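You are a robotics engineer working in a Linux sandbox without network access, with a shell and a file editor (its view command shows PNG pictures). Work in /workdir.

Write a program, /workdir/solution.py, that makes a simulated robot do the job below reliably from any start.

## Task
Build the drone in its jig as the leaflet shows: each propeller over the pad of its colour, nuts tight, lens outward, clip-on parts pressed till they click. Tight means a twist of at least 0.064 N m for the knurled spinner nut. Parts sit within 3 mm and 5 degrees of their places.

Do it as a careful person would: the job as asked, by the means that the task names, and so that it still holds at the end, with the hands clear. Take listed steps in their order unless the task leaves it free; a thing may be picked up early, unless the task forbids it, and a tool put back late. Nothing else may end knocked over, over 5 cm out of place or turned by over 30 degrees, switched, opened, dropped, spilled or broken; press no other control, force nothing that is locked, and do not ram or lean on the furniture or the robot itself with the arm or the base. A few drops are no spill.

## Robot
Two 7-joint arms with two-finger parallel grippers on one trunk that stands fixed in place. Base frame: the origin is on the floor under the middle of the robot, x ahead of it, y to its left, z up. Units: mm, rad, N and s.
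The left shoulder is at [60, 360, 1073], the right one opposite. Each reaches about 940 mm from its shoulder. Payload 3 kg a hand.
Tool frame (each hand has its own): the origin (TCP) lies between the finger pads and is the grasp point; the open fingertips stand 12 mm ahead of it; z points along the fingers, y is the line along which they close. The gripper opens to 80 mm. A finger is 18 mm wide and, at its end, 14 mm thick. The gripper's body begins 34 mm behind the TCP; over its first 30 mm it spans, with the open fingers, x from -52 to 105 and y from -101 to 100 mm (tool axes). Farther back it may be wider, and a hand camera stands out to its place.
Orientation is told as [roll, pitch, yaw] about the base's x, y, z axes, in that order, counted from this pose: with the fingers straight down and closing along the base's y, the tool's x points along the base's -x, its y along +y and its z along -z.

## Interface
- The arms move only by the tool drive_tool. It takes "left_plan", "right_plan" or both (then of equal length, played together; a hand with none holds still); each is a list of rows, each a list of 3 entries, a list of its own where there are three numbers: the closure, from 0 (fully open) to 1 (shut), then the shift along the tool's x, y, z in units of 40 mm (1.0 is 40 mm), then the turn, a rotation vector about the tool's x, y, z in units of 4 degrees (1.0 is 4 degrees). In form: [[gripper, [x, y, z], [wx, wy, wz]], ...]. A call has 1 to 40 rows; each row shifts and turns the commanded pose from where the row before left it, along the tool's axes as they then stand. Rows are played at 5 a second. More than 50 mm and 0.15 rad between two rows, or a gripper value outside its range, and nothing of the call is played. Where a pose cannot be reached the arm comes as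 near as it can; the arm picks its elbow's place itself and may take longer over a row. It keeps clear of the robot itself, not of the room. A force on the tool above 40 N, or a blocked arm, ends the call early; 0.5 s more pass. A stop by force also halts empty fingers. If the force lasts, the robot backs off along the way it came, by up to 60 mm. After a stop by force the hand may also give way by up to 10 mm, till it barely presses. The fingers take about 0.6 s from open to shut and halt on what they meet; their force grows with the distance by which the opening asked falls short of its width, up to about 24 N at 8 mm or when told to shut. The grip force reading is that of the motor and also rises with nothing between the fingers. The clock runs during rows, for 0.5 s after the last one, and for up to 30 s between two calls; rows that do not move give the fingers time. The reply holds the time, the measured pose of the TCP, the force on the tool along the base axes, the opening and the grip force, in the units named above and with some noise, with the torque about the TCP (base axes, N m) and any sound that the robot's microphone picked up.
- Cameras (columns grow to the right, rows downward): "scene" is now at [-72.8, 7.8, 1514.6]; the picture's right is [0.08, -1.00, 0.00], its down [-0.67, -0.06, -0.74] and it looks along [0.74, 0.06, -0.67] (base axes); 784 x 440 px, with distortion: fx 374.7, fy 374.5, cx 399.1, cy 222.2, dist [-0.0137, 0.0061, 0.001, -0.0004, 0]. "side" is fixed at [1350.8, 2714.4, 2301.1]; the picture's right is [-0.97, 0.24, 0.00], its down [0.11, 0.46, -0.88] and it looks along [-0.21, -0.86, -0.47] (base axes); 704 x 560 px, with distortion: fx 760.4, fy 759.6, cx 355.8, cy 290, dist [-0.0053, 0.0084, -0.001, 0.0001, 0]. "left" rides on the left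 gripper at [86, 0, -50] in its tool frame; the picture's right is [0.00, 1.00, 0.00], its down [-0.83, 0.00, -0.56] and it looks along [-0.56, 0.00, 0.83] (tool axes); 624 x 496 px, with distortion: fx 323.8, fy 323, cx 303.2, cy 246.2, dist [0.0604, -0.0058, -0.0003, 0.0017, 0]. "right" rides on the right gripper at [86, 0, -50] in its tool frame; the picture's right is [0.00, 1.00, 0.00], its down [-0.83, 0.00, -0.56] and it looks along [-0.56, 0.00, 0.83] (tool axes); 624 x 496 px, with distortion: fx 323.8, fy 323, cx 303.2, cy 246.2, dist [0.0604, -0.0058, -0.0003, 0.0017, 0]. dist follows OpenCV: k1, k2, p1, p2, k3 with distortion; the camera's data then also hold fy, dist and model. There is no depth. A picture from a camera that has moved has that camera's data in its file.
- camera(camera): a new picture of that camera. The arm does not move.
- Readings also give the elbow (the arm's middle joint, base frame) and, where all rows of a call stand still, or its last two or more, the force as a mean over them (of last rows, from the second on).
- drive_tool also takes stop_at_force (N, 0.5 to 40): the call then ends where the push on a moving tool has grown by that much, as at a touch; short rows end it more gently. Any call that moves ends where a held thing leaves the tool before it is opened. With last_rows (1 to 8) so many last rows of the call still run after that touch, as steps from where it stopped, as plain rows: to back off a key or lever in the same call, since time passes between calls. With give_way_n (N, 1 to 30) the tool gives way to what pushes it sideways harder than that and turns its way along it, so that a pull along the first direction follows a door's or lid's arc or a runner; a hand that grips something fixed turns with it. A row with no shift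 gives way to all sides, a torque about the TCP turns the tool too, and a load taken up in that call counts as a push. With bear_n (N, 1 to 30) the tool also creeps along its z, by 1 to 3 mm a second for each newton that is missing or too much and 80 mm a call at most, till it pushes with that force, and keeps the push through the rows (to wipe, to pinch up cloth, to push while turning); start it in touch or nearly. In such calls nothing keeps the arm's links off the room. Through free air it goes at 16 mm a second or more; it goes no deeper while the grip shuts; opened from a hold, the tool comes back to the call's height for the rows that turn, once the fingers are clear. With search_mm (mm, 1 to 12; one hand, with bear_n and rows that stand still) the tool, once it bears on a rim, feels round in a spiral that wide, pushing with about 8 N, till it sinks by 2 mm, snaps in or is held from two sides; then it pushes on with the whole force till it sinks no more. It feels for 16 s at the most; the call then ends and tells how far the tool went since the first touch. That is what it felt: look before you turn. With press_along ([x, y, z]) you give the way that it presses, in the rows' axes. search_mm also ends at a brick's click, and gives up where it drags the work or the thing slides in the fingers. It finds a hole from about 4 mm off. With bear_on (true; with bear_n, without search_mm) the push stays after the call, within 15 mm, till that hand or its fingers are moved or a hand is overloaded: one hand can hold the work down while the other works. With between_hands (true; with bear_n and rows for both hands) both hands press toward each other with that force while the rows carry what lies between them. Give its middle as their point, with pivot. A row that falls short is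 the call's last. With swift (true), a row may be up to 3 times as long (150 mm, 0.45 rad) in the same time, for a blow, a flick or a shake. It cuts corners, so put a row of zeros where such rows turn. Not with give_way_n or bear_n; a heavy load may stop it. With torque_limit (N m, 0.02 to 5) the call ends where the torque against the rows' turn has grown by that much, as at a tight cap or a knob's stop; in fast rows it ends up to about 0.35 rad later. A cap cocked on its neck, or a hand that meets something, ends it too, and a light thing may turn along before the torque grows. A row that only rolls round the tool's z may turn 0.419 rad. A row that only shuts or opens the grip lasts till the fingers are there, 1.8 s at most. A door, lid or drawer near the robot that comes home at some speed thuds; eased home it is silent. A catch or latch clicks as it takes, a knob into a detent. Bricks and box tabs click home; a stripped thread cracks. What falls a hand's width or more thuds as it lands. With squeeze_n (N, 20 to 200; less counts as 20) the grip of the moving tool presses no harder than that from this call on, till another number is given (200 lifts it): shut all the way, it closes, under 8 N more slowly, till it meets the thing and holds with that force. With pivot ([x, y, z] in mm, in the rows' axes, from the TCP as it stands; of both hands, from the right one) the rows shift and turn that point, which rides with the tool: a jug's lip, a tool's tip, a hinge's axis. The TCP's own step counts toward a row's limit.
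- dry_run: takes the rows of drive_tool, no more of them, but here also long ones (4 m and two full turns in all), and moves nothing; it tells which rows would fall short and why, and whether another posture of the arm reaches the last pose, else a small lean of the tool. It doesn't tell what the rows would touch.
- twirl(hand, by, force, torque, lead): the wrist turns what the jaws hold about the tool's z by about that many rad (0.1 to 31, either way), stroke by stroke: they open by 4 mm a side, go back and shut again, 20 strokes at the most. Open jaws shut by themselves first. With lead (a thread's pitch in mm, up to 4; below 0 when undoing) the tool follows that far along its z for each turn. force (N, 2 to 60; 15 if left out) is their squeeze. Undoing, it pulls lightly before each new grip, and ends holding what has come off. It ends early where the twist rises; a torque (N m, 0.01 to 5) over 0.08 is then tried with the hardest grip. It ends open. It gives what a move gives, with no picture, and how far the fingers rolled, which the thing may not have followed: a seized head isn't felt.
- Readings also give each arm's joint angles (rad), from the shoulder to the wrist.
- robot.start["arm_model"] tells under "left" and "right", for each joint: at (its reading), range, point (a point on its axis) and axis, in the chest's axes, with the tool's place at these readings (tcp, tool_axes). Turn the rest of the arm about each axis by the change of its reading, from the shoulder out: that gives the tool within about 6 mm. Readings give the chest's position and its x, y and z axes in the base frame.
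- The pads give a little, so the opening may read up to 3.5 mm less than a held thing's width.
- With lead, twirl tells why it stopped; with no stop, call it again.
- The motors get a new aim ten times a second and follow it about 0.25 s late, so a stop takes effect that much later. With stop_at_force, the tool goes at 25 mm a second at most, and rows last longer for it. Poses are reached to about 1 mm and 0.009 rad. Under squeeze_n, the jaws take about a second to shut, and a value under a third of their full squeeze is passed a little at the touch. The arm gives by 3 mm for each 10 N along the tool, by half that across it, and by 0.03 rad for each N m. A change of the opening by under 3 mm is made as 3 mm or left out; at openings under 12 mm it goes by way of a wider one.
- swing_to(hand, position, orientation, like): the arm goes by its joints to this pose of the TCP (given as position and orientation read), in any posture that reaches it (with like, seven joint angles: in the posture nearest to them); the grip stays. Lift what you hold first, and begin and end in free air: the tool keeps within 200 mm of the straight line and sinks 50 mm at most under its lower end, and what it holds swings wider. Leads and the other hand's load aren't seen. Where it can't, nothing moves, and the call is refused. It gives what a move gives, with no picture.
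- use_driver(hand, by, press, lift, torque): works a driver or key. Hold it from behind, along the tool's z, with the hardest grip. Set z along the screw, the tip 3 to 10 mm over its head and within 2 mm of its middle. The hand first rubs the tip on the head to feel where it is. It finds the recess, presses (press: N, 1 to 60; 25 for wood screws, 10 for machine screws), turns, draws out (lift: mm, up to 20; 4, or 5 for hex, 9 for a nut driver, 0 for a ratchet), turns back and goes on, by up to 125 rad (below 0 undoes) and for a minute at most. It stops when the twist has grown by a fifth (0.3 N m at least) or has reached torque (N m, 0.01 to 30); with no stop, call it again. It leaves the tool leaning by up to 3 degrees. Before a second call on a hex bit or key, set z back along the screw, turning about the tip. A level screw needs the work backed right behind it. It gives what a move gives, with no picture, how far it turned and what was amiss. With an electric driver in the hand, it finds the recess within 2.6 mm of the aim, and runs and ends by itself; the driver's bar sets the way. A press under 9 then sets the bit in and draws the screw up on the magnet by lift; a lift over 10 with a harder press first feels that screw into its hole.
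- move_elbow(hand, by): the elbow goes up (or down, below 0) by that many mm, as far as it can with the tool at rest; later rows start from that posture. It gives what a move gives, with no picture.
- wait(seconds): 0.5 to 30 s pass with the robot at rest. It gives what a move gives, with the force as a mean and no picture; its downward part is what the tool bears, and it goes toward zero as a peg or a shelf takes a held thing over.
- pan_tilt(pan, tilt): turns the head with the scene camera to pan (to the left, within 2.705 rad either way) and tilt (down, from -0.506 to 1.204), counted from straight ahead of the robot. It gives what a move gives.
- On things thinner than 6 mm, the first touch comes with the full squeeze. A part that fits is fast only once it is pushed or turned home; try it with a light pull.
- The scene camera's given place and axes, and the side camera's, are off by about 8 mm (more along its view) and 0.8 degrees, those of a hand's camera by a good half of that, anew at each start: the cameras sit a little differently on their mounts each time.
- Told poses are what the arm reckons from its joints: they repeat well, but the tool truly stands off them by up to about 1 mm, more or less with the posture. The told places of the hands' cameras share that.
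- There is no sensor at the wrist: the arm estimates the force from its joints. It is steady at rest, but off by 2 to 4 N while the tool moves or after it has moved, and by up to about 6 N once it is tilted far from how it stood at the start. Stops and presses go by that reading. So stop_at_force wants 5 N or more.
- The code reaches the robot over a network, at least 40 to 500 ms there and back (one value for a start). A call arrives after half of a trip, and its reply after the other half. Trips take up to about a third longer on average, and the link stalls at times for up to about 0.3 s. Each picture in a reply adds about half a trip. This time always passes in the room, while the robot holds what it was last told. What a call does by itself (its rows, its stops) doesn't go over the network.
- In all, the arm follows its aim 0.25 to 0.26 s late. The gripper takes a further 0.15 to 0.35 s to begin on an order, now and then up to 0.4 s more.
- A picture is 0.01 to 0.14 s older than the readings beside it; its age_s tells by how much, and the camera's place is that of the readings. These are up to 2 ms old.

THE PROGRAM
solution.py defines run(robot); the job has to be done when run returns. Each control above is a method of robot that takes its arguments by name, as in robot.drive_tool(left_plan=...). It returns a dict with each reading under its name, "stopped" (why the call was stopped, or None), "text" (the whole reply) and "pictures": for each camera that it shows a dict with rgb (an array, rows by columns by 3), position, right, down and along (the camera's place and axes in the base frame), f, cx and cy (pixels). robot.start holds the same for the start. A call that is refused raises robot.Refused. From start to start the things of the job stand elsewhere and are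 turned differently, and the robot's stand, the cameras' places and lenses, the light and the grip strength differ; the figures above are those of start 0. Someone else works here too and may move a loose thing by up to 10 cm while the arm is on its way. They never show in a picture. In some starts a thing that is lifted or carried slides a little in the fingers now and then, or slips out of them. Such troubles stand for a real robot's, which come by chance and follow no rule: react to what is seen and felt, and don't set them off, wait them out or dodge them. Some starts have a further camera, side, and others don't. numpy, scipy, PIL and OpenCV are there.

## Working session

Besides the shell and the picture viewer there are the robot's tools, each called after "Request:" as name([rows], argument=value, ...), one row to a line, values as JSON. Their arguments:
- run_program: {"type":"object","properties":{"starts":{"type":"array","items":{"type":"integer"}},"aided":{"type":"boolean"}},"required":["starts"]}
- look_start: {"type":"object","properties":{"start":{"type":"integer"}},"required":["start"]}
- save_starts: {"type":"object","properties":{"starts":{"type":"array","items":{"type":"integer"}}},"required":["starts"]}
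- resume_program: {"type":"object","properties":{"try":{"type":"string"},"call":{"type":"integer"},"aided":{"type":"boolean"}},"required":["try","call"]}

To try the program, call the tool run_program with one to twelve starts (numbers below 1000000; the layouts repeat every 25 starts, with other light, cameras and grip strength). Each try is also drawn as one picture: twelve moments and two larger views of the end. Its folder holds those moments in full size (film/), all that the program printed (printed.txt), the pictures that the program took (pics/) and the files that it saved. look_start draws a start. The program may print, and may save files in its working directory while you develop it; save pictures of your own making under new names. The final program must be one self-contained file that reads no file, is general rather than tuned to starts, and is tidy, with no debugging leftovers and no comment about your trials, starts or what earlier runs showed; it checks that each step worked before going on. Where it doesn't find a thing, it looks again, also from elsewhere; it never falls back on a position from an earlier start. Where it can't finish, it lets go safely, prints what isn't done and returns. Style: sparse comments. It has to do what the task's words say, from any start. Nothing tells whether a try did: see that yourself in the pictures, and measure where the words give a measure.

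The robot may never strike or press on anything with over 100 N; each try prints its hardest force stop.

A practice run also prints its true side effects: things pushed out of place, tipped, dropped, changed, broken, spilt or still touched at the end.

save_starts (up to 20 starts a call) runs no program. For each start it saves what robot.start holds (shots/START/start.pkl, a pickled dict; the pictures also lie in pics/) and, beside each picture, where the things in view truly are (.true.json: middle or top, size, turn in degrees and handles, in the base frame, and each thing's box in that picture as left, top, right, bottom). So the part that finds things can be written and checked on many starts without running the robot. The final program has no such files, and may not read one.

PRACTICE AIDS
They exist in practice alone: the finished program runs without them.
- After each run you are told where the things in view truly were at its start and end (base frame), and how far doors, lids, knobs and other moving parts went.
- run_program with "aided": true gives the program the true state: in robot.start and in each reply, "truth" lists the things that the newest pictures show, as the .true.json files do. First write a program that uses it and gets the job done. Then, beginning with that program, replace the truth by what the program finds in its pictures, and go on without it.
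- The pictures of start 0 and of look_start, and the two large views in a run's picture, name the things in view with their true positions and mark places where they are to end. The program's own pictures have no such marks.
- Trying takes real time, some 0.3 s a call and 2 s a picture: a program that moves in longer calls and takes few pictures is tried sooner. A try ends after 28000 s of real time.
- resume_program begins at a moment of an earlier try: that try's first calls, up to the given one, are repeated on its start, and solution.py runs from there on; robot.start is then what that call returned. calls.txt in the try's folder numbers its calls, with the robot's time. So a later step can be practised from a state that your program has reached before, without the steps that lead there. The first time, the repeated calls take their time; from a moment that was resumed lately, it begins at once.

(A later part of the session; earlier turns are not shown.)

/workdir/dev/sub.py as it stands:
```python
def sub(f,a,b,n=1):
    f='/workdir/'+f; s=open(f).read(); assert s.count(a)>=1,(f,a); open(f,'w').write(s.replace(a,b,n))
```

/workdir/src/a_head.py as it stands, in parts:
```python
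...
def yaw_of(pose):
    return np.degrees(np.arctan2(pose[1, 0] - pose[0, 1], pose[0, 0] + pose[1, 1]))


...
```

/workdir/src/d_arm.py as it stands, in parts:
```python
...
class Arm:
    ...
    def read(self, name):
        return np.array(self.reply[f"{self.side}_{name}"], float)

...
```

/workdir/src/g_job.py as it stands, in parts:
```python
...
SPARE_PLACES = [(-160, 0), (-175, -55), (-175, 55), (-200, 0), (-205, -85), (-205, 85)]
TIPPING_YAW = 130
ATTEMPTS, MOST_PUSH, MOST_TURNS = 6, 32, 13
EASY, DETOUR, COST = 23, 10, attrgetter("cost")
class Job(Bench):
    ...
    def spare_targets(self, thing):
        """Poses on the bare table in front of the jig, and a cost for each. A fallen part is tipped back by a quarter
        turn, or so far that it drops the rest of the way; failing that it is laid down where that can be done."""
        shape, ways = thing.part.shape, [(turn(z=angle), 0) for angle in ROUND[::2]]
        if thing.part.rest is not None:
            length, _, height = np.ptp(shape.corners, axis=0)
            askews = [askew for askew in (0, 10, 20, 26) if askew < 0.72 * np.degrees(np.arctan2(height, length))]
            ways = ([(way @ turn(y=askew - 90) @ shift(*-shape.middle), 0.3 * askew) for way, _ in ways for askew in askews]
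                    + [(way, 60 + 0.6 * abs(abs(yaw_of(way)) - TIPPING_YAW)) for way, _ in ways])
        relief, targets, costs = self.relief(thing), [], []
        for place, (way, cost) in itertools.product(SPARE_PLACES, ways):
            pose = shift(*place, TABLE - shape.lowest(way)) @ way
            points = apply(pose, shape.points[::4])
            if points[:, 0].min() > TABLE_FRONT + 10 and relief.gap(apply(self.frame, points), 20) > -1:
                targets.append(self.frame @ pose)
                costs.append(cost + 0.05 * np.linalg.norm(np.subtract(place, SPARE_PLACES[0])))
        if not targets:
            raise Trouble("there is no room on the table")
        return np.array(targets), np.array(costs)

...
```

```bash
cd /workdir && cat > /tmp/e8.py <<'EOF'
exec(open('/workdir/dev/sub.py').read())
sub('src/g_job.py','TIPPING_YAW = 130\n','')
sub('src/g_job.py','60 + 0.6 * abs(abs(yaw_of(way)) - TIPPING_YAW)','60 + 0.4 * (180 - abs(yaw_of(way)))')
sub('src/g_job.py','failing that it is laid down where that can be done.','failing that it is laid down with its top toward the robot.')
EOF
python3 /tmp/e8.py; export OMP_NUM_THREADS=1; (timeout 400 python3 dev/mock.py 14 /workdir/dev/ex22.py > /tmp/m10.txt 2>&1 &  timeout 400 python3 dev/mock.py 13 /workdir/dev/ex22.py > /tmp/m12.txt 2>&1; wait); grep -c CRASH /tmp/m10.txt /tmp/m12.txt;  cat /tmp/m10.txt /tmp/m12.txt | grep  "==\|take\|second\|PRINT\|FAILED\|end" | grep -v practice | cut -c1-150 | head -100
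```

```text
/tmp/m10.txt:0
/tmp/m12.txt:0
[  29     56] == install nose camera real 14 cpu 14
[  29     56]  take nose camera right cost 6.9 w18.5 [ 657.69 -274.32  748.56] az-2 t0 W525 b29 r-170 s0 -> az-0 t0 W685 b56 r-147 s0
[  44     79]   second nose camera 0.53 [ -84.17 -134.66  -38.94] yaw 63 tilt 0.0
[  44     79]  take nose camera right cost 23.8 w18.5 [685.55 -72.3  743.08] az63 t32 W570 b20 r81 s75 -> az-0 t32 W624 b22 r-103 s52
[  67    118] == install battery real 17 cpu 17
[  67    118]  take antenna right cost 7.5 w15.7 [ 852.5  -289.3   748.56] az0 t8 W683 b47 r-174 s1 -> az20 t8 W583 b31 r-158 s5
[  81    138]   second antenna 0.7 [  82.49 -351.64  -33.52] yaw 0 tilt 0.0
[  81    138]  take antenna right cost 7.5 w15.7 [ 852.35 -289.43  748.4 ] az0 t8 W683 b47 r-174 s1 -> az20 t8 W583 b31 r-158 s5
[  97    159]  take battery right cost 14.4 w33.5 [ 879.88 -227.75  748.38] az-2 t27 W658 b17 r-154 s17 -> az-0 t27 W699 b35 r-132 s24
[ 120    188] == install near right motor real 24 cpu 25
[ 120    188]  take motor right cost 7.4 w27.3 [ 720.   -207.16  748.57] az-0 t0 W598 b38 r-167 s0 -> az20 t0 W622 b44 r-172 s0
[ 135    211]   second motor 0.62 [ -63.97 -199.48  -33.41] yaw 0 tilt 0.0
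[ 135    211]  take motor right cost 12.5 w27.3 [ 705.84 -137.28  748.45] az-20 t0 W604 b39 r-141 s0 -> az20 t0 W622 b44 r-172 s0
[ 153    232] == install near left motor real 28 cpu 28
[ 153    232]  take motor left cost 8.5 w27.3 [ 657.97 -139.21  748.48] az-50 t8 W673 b41 r-192 s2 -> az-10 t8 W547 b25 r-170 s3
[ 170    269]   second motor 0.75 [-111.91 -201.44  -33.65] yaw -1 tilt 0.0
[ 170    269]  take motor left cost 8.5 w27.3 [ 657.9  -139.17  748.5 ] az-51 t8 W673 b41 r-193 s2 -> az-10 t8 W547 b25 r-170 s3
[ 189    298] == install near right propeller real 32 cpu 32
[ 189    298]  take teal propeller left cost 10.4 w14 [744.19 394.88 756.46] az78 t0 W605 b39 r-105 s0 -> az40 t0 W652 b51 r-108 s0
[ 204    322]   second teal propeller 0.74 [-25.65 332.55 -33.35] yaw 86 tilt 0.0
[ 204    322]  take teal propeller left cost 13.1 w14 [744.29 394.79 748.65] az-4 t0 W606 b39 r-187 s0 -> az40 t0 W652 b51 r-108 s0
[ 220    342] == install near right nut real 35 cpu 35
[ 220    342]  take nut left cost 8.6 w15.7 [722.81 294.93 748.6 ] az80 t0 W587 b36 r-94 s0 -> az-20 t0 W651 b52 r-168 s0
[ 235    366]   second nut 0.55 [-58.87 132.18 -38.48] yaw 0 tilt 0.0
[ 235    366]  take nut left cost 14.8 w15.7 [711.13 194.43 743.63] az-140 t37 W684 b81 r36 s26 -> az10 t37 W598 b27 r-82 s66
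[ 250    392] == install antenna real 41 cpu 41
[ 250    392]  take antenna left cost 10.3 w15.7 [609.49  62.31 742.74] az20 t27 W514 b23 r-78 s61 -> az-20 t27 W691 b29 r-180 s0
[ 266    425]   second antenna 0.68 [-160.14    0.36  -39.19] yaw 0 tilt 0.0
[ 266    425]  take antenna left cost 10.2 w15.7 [609.74  62.61 742.89] az20 t27 W514 b23 r-77 s61 -> az-20 t27 W691 b29 r-180 s0
[ 299    476] end real 45 cpu 45
[  29     55] == install nose camera real 12 cpu 12
[  29     55]  take nose camera right cost 7.2 w18.5 [ 595.62 -240.8   748.48] az0 t0 W471 b23 r-168 s0 -> az0 t0 W685 b56 r-147 s0
[  44     77]   second nose camera 0.61 [-162.51 -269.39  -33.62] yaw 1 tilt 0.0
[  44     77]  take motor left cost 7.8 w27.3 [ 589.97 -171.04  748.47] az-39 t0 W670 b50 r-174 s0 -> az-180 t0 W548 b31 r28 s0
[  61    108]  take nose camera right cost 8.0 w18.5 [ 607.79 -207.1   748.44] az1 t0 W490 b25 r-165 s0 -> az0 t0 W685 b56 r-147 s0
[  84    141] == install battery real 17 cpu 17
[  84    141] PRINT there is no room on the table.
[  85    142] PRINT there is no room on the table.
[  86    144] PRINT there is no room on the table.
[  86    144] PRINT there is no room on the table.
[  86    144] FAILED battery
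[  86    144] == install near right motor real 21 cpu 21
[  86    144]  take motor right cost 7.4 w27.3 [ 654.96 -170.09  748.44] az11 t0 W546 b31 r-173 s0 -> az20 t0 W622 b44 r-172 s0
[ 101    167]   second ('motor', 1) 0.64 [-107.11 -198.25  -33.43] yaw -150 tilt 0.0
[ 101    167]  take motor right cost 11.1 w27.3 [ 654.13 -104.94  748.31] az-80 t0 W568 b34 r-77 s0 -> az-160 t0 W571 b33 r15 s0
[ 117    187]  take ('motor', 1) left cost 28.3 w27.3 [ 662.53 -135.71  748.46] az-146 t24 W685 b51 r96 s31 -> az60 t46 W546 b55 r-37 s61
[ 137    225]   second ('motor', 0) 0.67 [-172.9    58.64  -38.94] yaw 60 tilt 0.0
[ 137    225]  take ('motor', 0) left cost 31.5 w27.3 [596.98 121.19 742.98] az60 t24 W535 b41 r-131 s37 -> az60 t46 W546 b55 r-37 s61
[ 156    253]   second motor 0.73 [-176.66   52.07  -39.21] yaw 1 tilt 0.0
[ 156    253]  take motor left cost 8.4 w27.3 [593.2  114.63 742.72] az151 t0 W510 b26 r-5 s0 -> az-20 t0 W653 b50 r-168 s0
[ 174    280] == install near left motor real 38 cpu 38
[ 174    280]  take motor left cost 7.5 w27.3 [ 589.11 -106.07  748.34] az-20 t0 W625 b42 r-159 s0 -> az-10 t0 W573 b38 r-172 s0
[ 190    310]   second motor 0.7 [-144.71  -69.77  -39.3 ] yaw 1 tilt 0.0
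[ 190    310]  take motor right cost 12.2 w27.3 [625.01  -7.42 742.75] az-19 t32 W563 b27 r-68 s69 -> az0 t32 W665 b30 r-105 s43
[ 208    332] == install near right propeller real 42 cpu 42
[ 208    332]  take teal propeller left cost 10.4 w14 [723.18 360.73 756.5 ] az74 t0 W583 b36 r-106 s0 -> az50 t0 W652 b51 r-98 s0
[ 224    360]   second teal propeller 0.76 [-46.9  298.53 -33.77] yaw -65 tilt 0.0
[ 224    360]  take teal propeller left cost 12.3 w14 [723.02 361.   748.35] az47 t0 W584 b36 r-133 s0 -> az50 t0 W652 b51 r-98 s0
[ 242    383] == install near right nut real 46 cpu 46
[ 242    383]  take nut left cost 8.6 w15.7 [694.93 262.57 748.61] az90 t0 W564 b33 r-81 s0 -> az-20 t0 W651 b52 r-168 s0
[ 257    406]   second nut 0.62 [-141.91  220.34  -33.54] yaw 0 tilt 0.0
[ 259    409]   second nut 0.65 [ -7.77 181.38 -32.99] yaw 0 tilt 0.0
[ 263    415]   second nut 0.65 [ -7.86 181.49 -33.37] yaw 0 tilt 0.0
[ 265    419]   second nut 0.63 [-141.82  220.53  -33.28] yaw 0 tilt 0.0
[ 267    422]   second ('nut', 0) 0.31 [-83.45  91.73 -39.1 ] yaw -118 tilt 0.0
[ 271    428]   second nut 0.66 [ -7.82 181.51 -33.37] yaw 0 tilt 0.0
[ 279    449]   second ('nut', 0) 0.22 [-54.42  74.41 -16.6 ] yaw 180 tilt 4.8
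[ 289    473]   second nut 0.71 [ 58.83 162.65 -35.09] yaw 0 tilt 0.0
[ 291    475]   second nut 0.65 [ -7.86 181.26 -33.87] yaw 0 tilt 0.0
[ 295    481]   second nut 0.61 [ 59.28 162.31 -33.16] yaw 0 tilt 0.0
[ 314    530]   second ('nut', 0) 0.17 [ 54.84 -73.52 -17.64] yaw 106 tilt 0.0
[ 320    539]  take nut left cost 9.6 w15.7 [761.94 243.85 748.56] az-0 t0 W632 b43 r-171 s0 -> az-20 t0 W651 b52 r-168 s0
[ 336    564] == install antenna real 107 cpu 107
[ 336    564]  take antenna right cost 9.7 w15.7 [ 791.06 -247.23  748.61] az-0 t0 W654 b51 r-171 s0 -> az40 t0 W632 b46 r-178 s0
[ 351    591]   second antenna 0.7 [   4.24 -279.43  -33.46] yaw 0 tilt 0.0
[ 351    591]  take antenna right cost 9.7 w15.7 [ 774.42 -216.99  748.38] az0 t0 W643 b49 r-169 s0 -> az40 t0 W632 b46 r-178 s0
[ 367    613]  take antenna left cost 10.1 w15.7 [594.72 117.32 742.69] az30 t27 W486 b25 r-69 s63 -> az-20 t27 W691 b29 r-179 s0
[ 401    670] end real 111 cpu 111
```

```bash
cd /workdir && wc -l src/*.py dev/debug.py && cat dev/mk.sh && cat src/a_head.py src/b_models.py
```

```text
  220 src/a_head.py
  210 src/b_models.py
  281 src/c_vision.py
  170 src/d_arm.py
  183 src/e_plan.py
  255 src/f_bench.py
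  368 src/g_job.py
  118 dev/debug.py
 1805 total
#!/bin/bash
# mk.sh: debug build; mk.sh final: clean build
cd /workdir; if [ "$1" = final ]; then cat src/*.py > solution.py; else cat src/*.py dev/debug.py $1 > solution.py; fi; python3 -m py_compile solution.py
"""Builds the drone in its jig as the leaflet shows.

Things are found by fitting their known shapes to the hand cameras' pictures. The far half of the
jig is out of reach of an upright hand, so parts are taken and set with the hand leaning outward.
Units: mm, N, s, and degrees unless a name says otherwise.
"""
import contextlib
import copy
import itertools
from collections import Counter
from dataclasses import dataclass, replace
from operator import attrgetter

import cv2
import numpy as np
from scipy.spatial.distance import cdist
from scipy.spatial.transform import Rotation

X, Y, Z = np.eye(3)


# ---------------------------------------------------------------- poses (4 x 4 matrices)

def rigid(position=(0, 0, 0), axes=np.eye(3)):
    pose = np.eye(4)
    pose[:3, :3], pose[:3, 3] = axes, position
    return pose


def shift(x=0.0, y=0.0, z=0.0):
    return rigid((x, y, z))


def turn(x=0.0, y=0.0, z=0.0):
    return rigid(axes=Rotation.from_rotvec([x, y, z], degrees=True).as_matrix())


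def raised(pose, height):
    return shift(z=height) @ pose


def levelled(pose):
    return shift(*pose[:3, 3]) @ turn(z=yaw_of(pose))


def nudge(six):
    return shift(*six[:3]) @ turn(*six[3:])


def nudge_about(pose, six):
    """The pose shifted along, and turned in place about, the base's axes."""
    return rigid(pose[:3, 3] + six[:3], turn(*six[3:])[:3, :3] @ pose[:3, :3])


def inv(pose):
    return rigid(-pose[:3, :3].T @ pose[:3, 3], pose[:3, :3].T)


def apply(pose, points):
    return np.asarray(points) @ pose[:3, :3].T + pose[:3, 3]


def unit(v):
    return v / np.maximum(np.linalg.norm(v, axis=-1, keepdims=True), 1e-9)


def dot(a, b):
    return (a * b).sum(-1)


def wrap(angle, period=360.0):
    return np.add(angle, period / 2) % period - period / 2


def yaw_of(pose):
    return np.degrees(np.arctan2(pose[1, 0] - pose[0, 1], pose[0, 0] + pose[1, 1]))


def tilt_of(pose):
    return np.degrees(np.arccos(np.clip(pose[2, 2], -1, 1)))


def turn_between(a, b):
    return Rotation.from_matrix(a[:3, :3].T @ b[:3, :3]).as_rotvec(degrees=True)


def distance(a, b):
    return np.linalg.norm(a[:3, 3] - b[:3, 3])


# ---------------------------------------------------------------- shapes

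def loft(colour, outlines, heights, pose=np.eye(4)):
    """A convex solid through outlines at these heights."""
    return colour, [apply(pose, np.c_[ring, np.full(len(ring), z)]) for ring, z in zip(outlines, heights)]


def prism(colour, outline, z0, z1, pose=np.eye(4)):
    return loft(colour, [outline, outline], [z0, z1], pose)


def rectangle(x0, x1, y0, y1):
    return np.array([[x0, y0], [x1, y0], [x1, y1], [x0, y1]], float)


def box(colour, length, width, z0, z1, at=(0, 0), pose=np.eye(4)):
    return prism(colour, rectangle(-length / 2, length / 2, -width / 2, width / 2) + at, z0, z1, pose)


def turned(colour, profile, at=(0, 0), pose=np.eye(4)):
    """A round solid from its (radius, height) pairs."""
    radii, heights = np.transpose(profile)
    angles = np.linspace(0, 2 * np.pi, 20 if radii.max() > 4 else 12, endpoint=False)
    return loft(colour, [r * np.c_[np.cos(angles), np.sin(angles)] + at for r in radii], heights, pose)


def rod(colour, radius, z0, z1, at=(0, 0), pose=np.eye(4)):
    return turned(colour, [(radius, z0), (radius, z1)], at, pose)


class Shape:
    """Convex solids, with points along their edges and spots on the faces that have the key colour."""

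    def __init__(self, solids, key="", spacing=1.5):
        self.made_of, self.spacing = solids, spacing
        self.colours = np.array([colour for colour, _ in solids])
        self.corners = np.vstack([np.vstack(rings) for _, rings in solids])
        normals, offsets, faces, edges, spots, self.solids, self.hulls = [], [], [], [], [], [], []
        first = 0
        for index, (colour, rings) in enumerate(solids):
            n, bands, base = len(rings[0]), len(rings) - 1, len(normals)
            middle = np.vstack(rings).mean(0)
            sides = [np.array([a[i - 1], a[i], b[i], b[i - 1]]) for a, b in zip(rings, rings[1:]) for i in range(n)]
            for face in sides + [rings[0], rings[-1]]:
                centre = face.mean(0)
                area = np.cross(face - centre, np.roll(face, -1, 0) - centre).sum(0)
                normal = unit(area) * np.sign(area @ (centre - middle))
                if colour == key:
                    spots += [(*p, np.linalg.norm(area) / len(face)) for p in (face + centre) / 2]
                normals.append(normal)
                offsets.append(normal @ centre)
                faces.append((*centre, np.linalg.norm(area)))
            for k in range(bands + 1):
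                for i in range(n):
                    corner, side = first + k * n, base + k * n
                    below = side - n + i if k else base + bands * n
                    above = side + i if k < bands else base + bands * n + 1
                    edges.append((corner + (i - 1) % n, corner + i, below, above, index))
                    if k < bands:
                        edges.append((corner + i, corner + n + i, side + i, side + (i + 1) % n, index))
            radius = np.linalg.norm(np.vstack(rings) - middle, axis=1).max()
            self.solids.append((slice(base, len(normals)), middle, radius))
            self.hulls.append(np.vstack(rings))
            first += (bands + 1) * n
        self.normals, self.offsets = np.array(normals), np.array(offsets)
        self.middle = (self.corners.min(0) + self.corners.max(0)) / 2
        self.radius = np.linalg.norm(self.corners - self.middle, axis=1).max()
        spots = np.reshape(spots, (-1, 4))
        covered = np.cumsum(spots[:, 3])
        self.key = key
        self.key_spots = spots[np.searchsorted(covered, np.linspace(0.01, 0.99, 48) * covered[-1]), :3] if key else spots[:, :3]
        joined = (cdist(faces, faces) < 1e-6).sum(1) > 1
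        edges = np.array([edge for edge in edges if not joined[list(edge[2:4])].any()])
        length = np.linalg.norm(self.corners[edges[:, 1]] - self.corners[edges[:, 0]], axis=1)
        counts = np.maximum(np.round(length / spacing), length > 0.5).astype(int)
        self.edges = np.repeat(edges, counts, axis=0)
        self.along = np.concatenate([(np.arange(n) + 0.5) / max(n, 1) for n in counts])[:, None]
        start, end = self.corners[self.edges[:, 0]], self.corners[self.edges[:, 1]]
        self.points, self.tangents = start + self.along * (end - start), unit(end - start)

    def moved(self, pose):
        return Shape([(colour, [apply(pose, ring) for ring in rings]) for colour, rings in self.made_of], self.key, self.spacing)

    def lowest(self, pose):
        return apply(pose, self.corners)[:, 2].min()

    def highest(self, pose):
        return apply(pose, self.corners)[:, 2].max()

    def cast(self, eye, rays):
        """Distance along each ray to the first solid, and that solid's colour."""
        depth, colour = np.full(len(rays), np.inf), np.full(len(rays), "", dtype=self.colours.dtype)
        gaps = self.offsets - self.normals @ eye
        for (faces, middle, radius), own in zip(self.solids, self.colours):
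            to = middle - eye
            near = np.flatnonzero(to @ to - (rays @ to) ** 2 < radius ** 2)
            if len(near):
                slope = rays[near] @ self.normals[faces].T
                t = gaps[faces] / np.where(abs(slope) < 1e-9, 1e-9, slope)
                enter = np.where(slope < 0, t, 0).max(1)
                hit = (enter < np.where(slope >= 0, t, np.inf).min(1)) & (enter < depth[near])
                depth[near[hit]], colour[near[hit]] = enter[hit], own
        return depth, colour

    def outline(self, eye, others=()):
        """Indices of the edge points that show from eye, and how many would without the other bodies."""
        front = self.normals @ eye > self.offsets
        a, b = self.edges[:, 2], self.edges[:, 3]
        rim = front[a] != front[b]
        crease = front[a] & front[b] & ((self.normals[a] * self.normals[b]).sum(1) < 0.6)
        index = np.flatnonzero(rim | crease)
        sight = self.points[index] - eye
        outward = unit(np.cross(sight, self.tangents[index]))
        outward *= np.sign(((self.normals[a] + self.normals[b])[index] * outward).sum(1))[:, None]
        rays, own = unit(sight + 0.4 * outward * rim[index, None]), np.linalg.norm(sight, axis=1)
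        depth, colour = self.cast(eye, rays)
        seam = rim[index] & (colour == self.colours[self.edges[index, 4]]) & (depth < own + 2)
        bare = (depth > own - 1.2) & ~seam
        return index[bare & (cast_all(others, eye, rays) > own - 1.2)], bare.sum()


def cast_all(bodies, eye, rays):
    """Distance along each ray to the first of the bodies, which are (shape, pose) pairs."""
    depth = np.full(len(rays), np.inf)
    for shape, pose in bodies:
        to = apply(pose, shape.middle) - eye
        near = np.flatnonzero(to @ to - (rays @ to) ** 2 < shape.radius ** 2)
        if len(near):
            depth[near] = np.minimum(depth[near], shape.cast(apply(inv(pose), eye), rays[near] @ pose[:3, :3])[0])
    return depth


# ---------------------------------------------------------------- the kit (z up from each part's foot)

PADS = {"far left": ((84.6, 94.6), "teal"), "far right": ((84.6, -94.6), "orange"),
        "near right": ((-84.6, -94.6), "teal"), "near left": ((-84.6, 94.6), "orange")}
STACK_X, CAMERA_X, BATTERY_X, ANTENNA_X, POST_PITCH = -15.9, -65.7, 49.8, 96.7, 15.2
TABLE, MAT, JIG_TOP = -39.3, -33.6, -32.0
TABLE_FRONT, TABLE_SIDE = -237, 410
LEAFLET_WIDTH, LEAFLET_LEAN = 412, turn(y=25)
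NUT_LEAD = 0.8


def walls(length, width, thickness, height, x):
    return ([box("grey", thickness, width, 0, height, (x + s * (length - thickness) / 2, 0)) for s in (1, -1)]
            + [box("grey", length, thickness, 0, height, (x, s * (width - thickness) / 2)) for s in (1, -1)])


def bore(radius, z, at=(0, 0)):
    return rod("hole", radius, z, z + 0.05, at)


def frame_shape():
    """The drone's frame: z = 0 is the top of its plate, the nose points along -x."""
    solids = [prism("black", rectangle(-81.5, 105.3, -26.75, 26.75), -3.5, 0), rod("brass", 3, 0, 7.9, (ANTENNA_X, 0))]
    for (x, y), colour in PADS.values():
        outward = turn(z=np.degrees(np.arctan2(y, x)))
        solids += [prism("black", rectangle(32, np.hypot(x, y) - 16.5, -6.85, 6.85), -4.1, -0.4, outward),
                   rod(colour, 17.4, -5.2, 0.2, (x, y)),
                   turned("steel", [(2.4, 0.2), (2.4, 33.6), (1.5, 36.2)], (x, y)),
                   rod("brass", 1.45, 0, 22.5, (STACK_X + POST_PITCH * np.sign(x), POST_PITCH * np.sign(y)))]
    return Shape(solids + walls(67.9, 41, 2.6, 8.4, BATTERY_X) + walls(26, 26, 2.8, 5.5, CAMERA_X), spacing=2)


def jig_shape():
    cups = [box("white", 20, 20, JIG_TOP, -16, at) for at in itertools.product((55, -55), (62, -62))]
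    tabs = [box("steel", 34, 34, TABLE, -28, (0, y)) for y in (101, -101)]
    return Shape([box("white", 158, 178, TABLE, JIG_TOP)] + cups + tabs, spacing=20)


def board_shape(colour):
    solids = [box(colour, 37.9, 37.9, 3.3, 4.8), box("black", 10.2, 10.2, 4.8, 5.6)]
    for side in range(4):
        corner = apply(turn(z=90 * side), (POST_PITCH, POST_PITCH, 0))[:2]
        solids += [rod("grommet", 4.1, 0, 7.8, corner), bore(1.75, 7.8, corner),
                   box("white", 4.1, 14, 4.8, 7.1, (16.9, 0), turn(z=90 * side))]
    return Shape(solids, colour)


def camera_shape():
    lens = rod("black", 5.8, 9.2, 18.5, pose=shift(z=13.4) @ turn(y=-90))
    return Shape([box("blue", 18.4, 18.4, 0, 20.5), lens], "blue")


def canopy_shape():
    foot = rectangle(-23.6, 23.6, -23.6, 23.6)
    return Shape([loft("white", [foot, foot, 0.71 * foot], [0, 24.5, 33]), rod("black", 2.9, 33, 37.5)], "white")


def battery_shape():
    foot, top = rectangle(-29.95, 29.95, -16.6, 16.6), rectangle(-28.9, 28.9, -15.55, 15.55)
    band = [rectangle(20.6, 29.97, -16.62, 16.62), rectangle(20.6, 28.9, -15.55, 15.55)]
    bands = [loft("black", band, [26.25, 27.33], turn(z=end)) for end in (0, 180)]
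    return Shape([loft("yellow", [foot, foot, top], [0, 26.25, 27.3]), bore(6.8, 27.3)] + bands, "yellow")


def propeller_shape(colour, hand):
    stations = [(6, 3.6, 2.85), (18, 7.6, 3.4), (36, 8.6, 2.6), (54.6, 6.1, 1.35), (63.3, 2.0, 0.45)]
    rings = [np.array([(x * half, y, 5.2 - hand * x * rise + z) for x, z in rectangle(-1, 1, -0.4, 0.4)])
             for y, half, rise in stations]
    blades = [(colour, [apply(side, inner), apply(side, outer)])
              for side in (turn(), turn(z=180)) for inner, outer in zip(rings, rings[1:])]
    return Shape([rod(colour, 7, 0, 9.5), bore(2.9, 9.5)] + blades, colour)


def nut_shape():
    cone = turned("steel", [(7.75, 12.1), (6.85, 15), (5.1, 18), (2.1, 21)])
    return Shape([rod("steel", 7.85, 0, 12.1), cone, rod("tip", 2.1, 21, 21.05), bore(2.6, -0.05)], "steel", 1.0)


def motor_shape():
    return Shape([rod("black", 13.5, 0, 4), rod("red", 13.65, 4, 18.8), bore(2.75, 18.8)], "red")


def antenna_shape():
    return Shape([rod("brass", 5.9, 0, 12.8), bore(3.4, 12.8), rod("black", 2.4, 12.8, 50), rod("red", 7.85, 50, 65.7)], "red")


def finger_shape(opening):
    tip = np.array([(8.65, -5.2), (8.65, 9.7), (6, 12), (-6, 12), (-8.65, 9.7), (-8.65, -5.2)])
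    sideways = np.eye(4)[[0, 2, 1, 3]]
    solids = []
    for side in (1, -1):
        pose = np.diag([1, side, 1, 1]) @ shift(y=opening / 2)
        solids += [prism("pad", tip, 0, 9.35, pose @ sideways), prism("white", tip, 9.35, 14.1, pose @ sideways),
                   loft("white", [rectangle(-9.5, 9.5, 18.5, 27), rectangle(-8.65, 8.65, 8.1, 15.4)], [-23, -5.2], pose),
                   prism("white", rectangle(-10.5, 10.5, 12, 28), -38, -23, pose)]
    return Shape(solids)


ROUND = tuple(range(0, 360, 10))
TILTS, STEEP_TILTS = (0, 8, 15, 21, 27, 32, 37, 41, 45), (-24, -19, -14, 0, 10, 20, 30, 38, 45, 50)


@dataclass(eq=False)
class Grip:
    """A way to hold a part: floors are heights of the fingers' lowest corner over its foot, sides are the
    directions that the hand may lean toward, and backs move the fingers against that direction."""
    width: float
    opening: float
    floors: tuple
    sides: tuple = ROUND
    backs: tuple = (0,)
    tilts: tuple = TILTS
    cost: float = 0


@dataclass(eq=False)
class Part:
    """period: the turn after which it looks the same (0 if round); proud: the most that a light push leaves it
    over its seat; pin: its foot's height over the mat, if it comes on a pin; falls: the ways that it may
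    fall over; rest: for a fallen part, the pose of the upright one in its axes."""
    kind: str
    shape: Shape
    period: float
    grips: list
    clicks: bool = False
    proud: float = 3
    pin: float = None
    falls: tuple = ()
    rest: np.ndarray = None

    def rough_grips(self):
        """Grips that are only good enough to get the upright part out of a tight spot."""
        first = self.grips[0]
        floors = np.linspace(first.floors[0], min(self.shape.highest(np.eye(4)) - 4, first.floors[-1] + 6), 3)
        grips = grips_all_round(self.shape, floors, 20)
        if "propeller" in self.kind:
            grips.append(replace(first, width=16, floors=(1.2,), backs=(22, 42), tilts=STEEP_TILTS, cost=30))
        return grips if self.rest is None else []

    def fallen(self, tip, side):
        """The part tipped over toward x, with the place to grip it over the origin."""
        rest = turn(y=tip) @ turn(z=side) @ shift(z=-self.grips[0].floors[0] - 9)
        rest = raised(rest, -self.shape.lowest(rest))
        shape = self.shape.moved(rest)
        floors = np.unique(np.maximum(shape.middle[2] - [12, 8, 5], 1.5))
        return Part(self.kind, shape, 360, grips_all_round(shape, floors, 0), rest=rest)


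def grips_all_round(shape, floors, cost):
    grips = []
    for skew in (0, 22, 45, 68, 90, 112, 135, 158):
        along, across, _ = apply(turn(z=-skew), shape.points[shape.points[:, 2] > floors[0]]).T
        width, opening = np.ptp(across[abs(along) < 9]), 2 * abs(across[abs(along) < 12]).max() + 12
        if opening < 80:
            grips.append(Grip(width, opening, floors, (skew, skew + 180), tilts=STEEP_TILTS, cost=cost + 25 * (skew > 0)))
    return grips


FRAME, JIG = frame_shape(), jig_shape()
PINS = {0: Shape([rod("steel", 2, 0, 7)]), 7.8: Shape([rod("steel", 5, 0, 7.8), rod("steel", 2, 7.8, 15)])}
LEAFLET = Shape([box("white", 4, LEAFLET_WIDTH + 20, 0, 295, pose=LEAFLET_LEAN)], spacing=20)
SQUARE, LENGTHWISE = (0, 90, 180, 270), (0, 180)
SIDEWAYS, UPSIDE_DOWN = (90, 0), (180, 0)
BOARD_GRIPS = [Grip(38, 52, (2,), SQUARE)]
HUB_GRIPS = [Grip(14, 32, (2,), (90, 270)), Grip(14, 44, (2,), (68, 112, 248, 292), cost=2),
             Grip(14, 54, (2,), (45, 135, 225, 315), cost=4)]
PARTS = {part.kind: part for part in [
    Part("power board", board_shape("purple"), 90, BOARD_GRIPS),
    Part("flight board", board_shape("green"), 90, BOARD_GRIPS),
    Part("nose camera", camera_shape(), 360, [Grip(18.5, 36, (8.5,), LENGTHWISE)], True, 3.5,
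         falls=(SIDEWAYS, (90, 90), (90, 270), UPSIDE_DOWN)),
    Part("canopy", canopy_shape(), 90, [Grip(47, 60, (10, 14), SQUARE), Grip(5.8, 24, (33.5,), cost=8)], True, 4,
         falls=(SIDEWAYS, (165, 0))),
    Part("battery", battery_shape(), 180, [Grip(33.5, 48, (11, 15, 19), LENGTHWISE, (0, 10, 20))], True, 7,
         falls=((90, 90), SIDEWAYS, UPSIDE_DOWN)),
    Part("motor", motor_shape(), 0, [Grip(27.3, 42, (4, 9))], pin=0, falls=(SIDEWAYS, UPSIDE_DOWN)),
    Part("orange propeller", propeller_shape("orange", 1), 180, HUB_GRIPS, pin=7.8),
    Part("teal propeller", propeller_shape("teal", -1), 180, HUB_GRIPS, pin=7.8),
    Part("nut", nut_shape(), 0, [Grip(15.7, 28, (2.5,))], False, 7.2, 0, (SIDEWAYS,)),
    Part("puck", Shape([rod("black", 12.9, 0, 11.8)], "black"), 0, [Grip(25.8, 40, (2.5,))], True, 3.3, 0, (SIDEWAYS,)),
    Part("antenna", antenna_shape(), 0, [Grip(15.7, 32, (48,))], True, 5, 0, (SIDEWAYS,)),
]}
FALLEN = {kind: [part.fallen(*fall) for fall in part.falls] for kind, part in PARTS.items()}


@dataclass(eq=False)
class Step:
    """seat: the part's place in the frame's axes; entry: how far over it the part meets its guides."""
    name: str
    kind: str
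    seat: np.ndarray
    entry: float
    spins: bool = False


MOTORS = [Step(f"{pad} motor", "motor", shift(*at, 0.2), 36, True) for pad, (at, _) in PADS.items()]
PROPELLERS = [Step(f"{pad} propeller", f"{colour} propeller", shift(*at, 19), 17.2, True) for pad, (at, colour) in PADS.items()]
NUTS = [Step(f"{pad} nut", "nut", shift(*at, 28.5), 7.7, True) for pad, (at, _) in PADS.items()]
STEPS = [
    Step("power board", "power board", shift(STACK_X), 22.5),
    Step("flight board", "flight board", shift(STACK_X, 0, 8), 14.5),
    Step("nose camera", "nose camera", shift(CAMERA_X), 5.5),
    Step("canopy", "canopy", shift(STACK_X), 23),
    Step("battery", "battery", shift(BATTERY_X), 8.4),
    *MOTORS, *PROPELLERS, *NUTS,
    Step("antenna", "antenna", shift(ANTENNA_X), 7.9, True),
    Step("puck", "puck", shift(STACK_X, 0, 33), 4.5, True),
]
```

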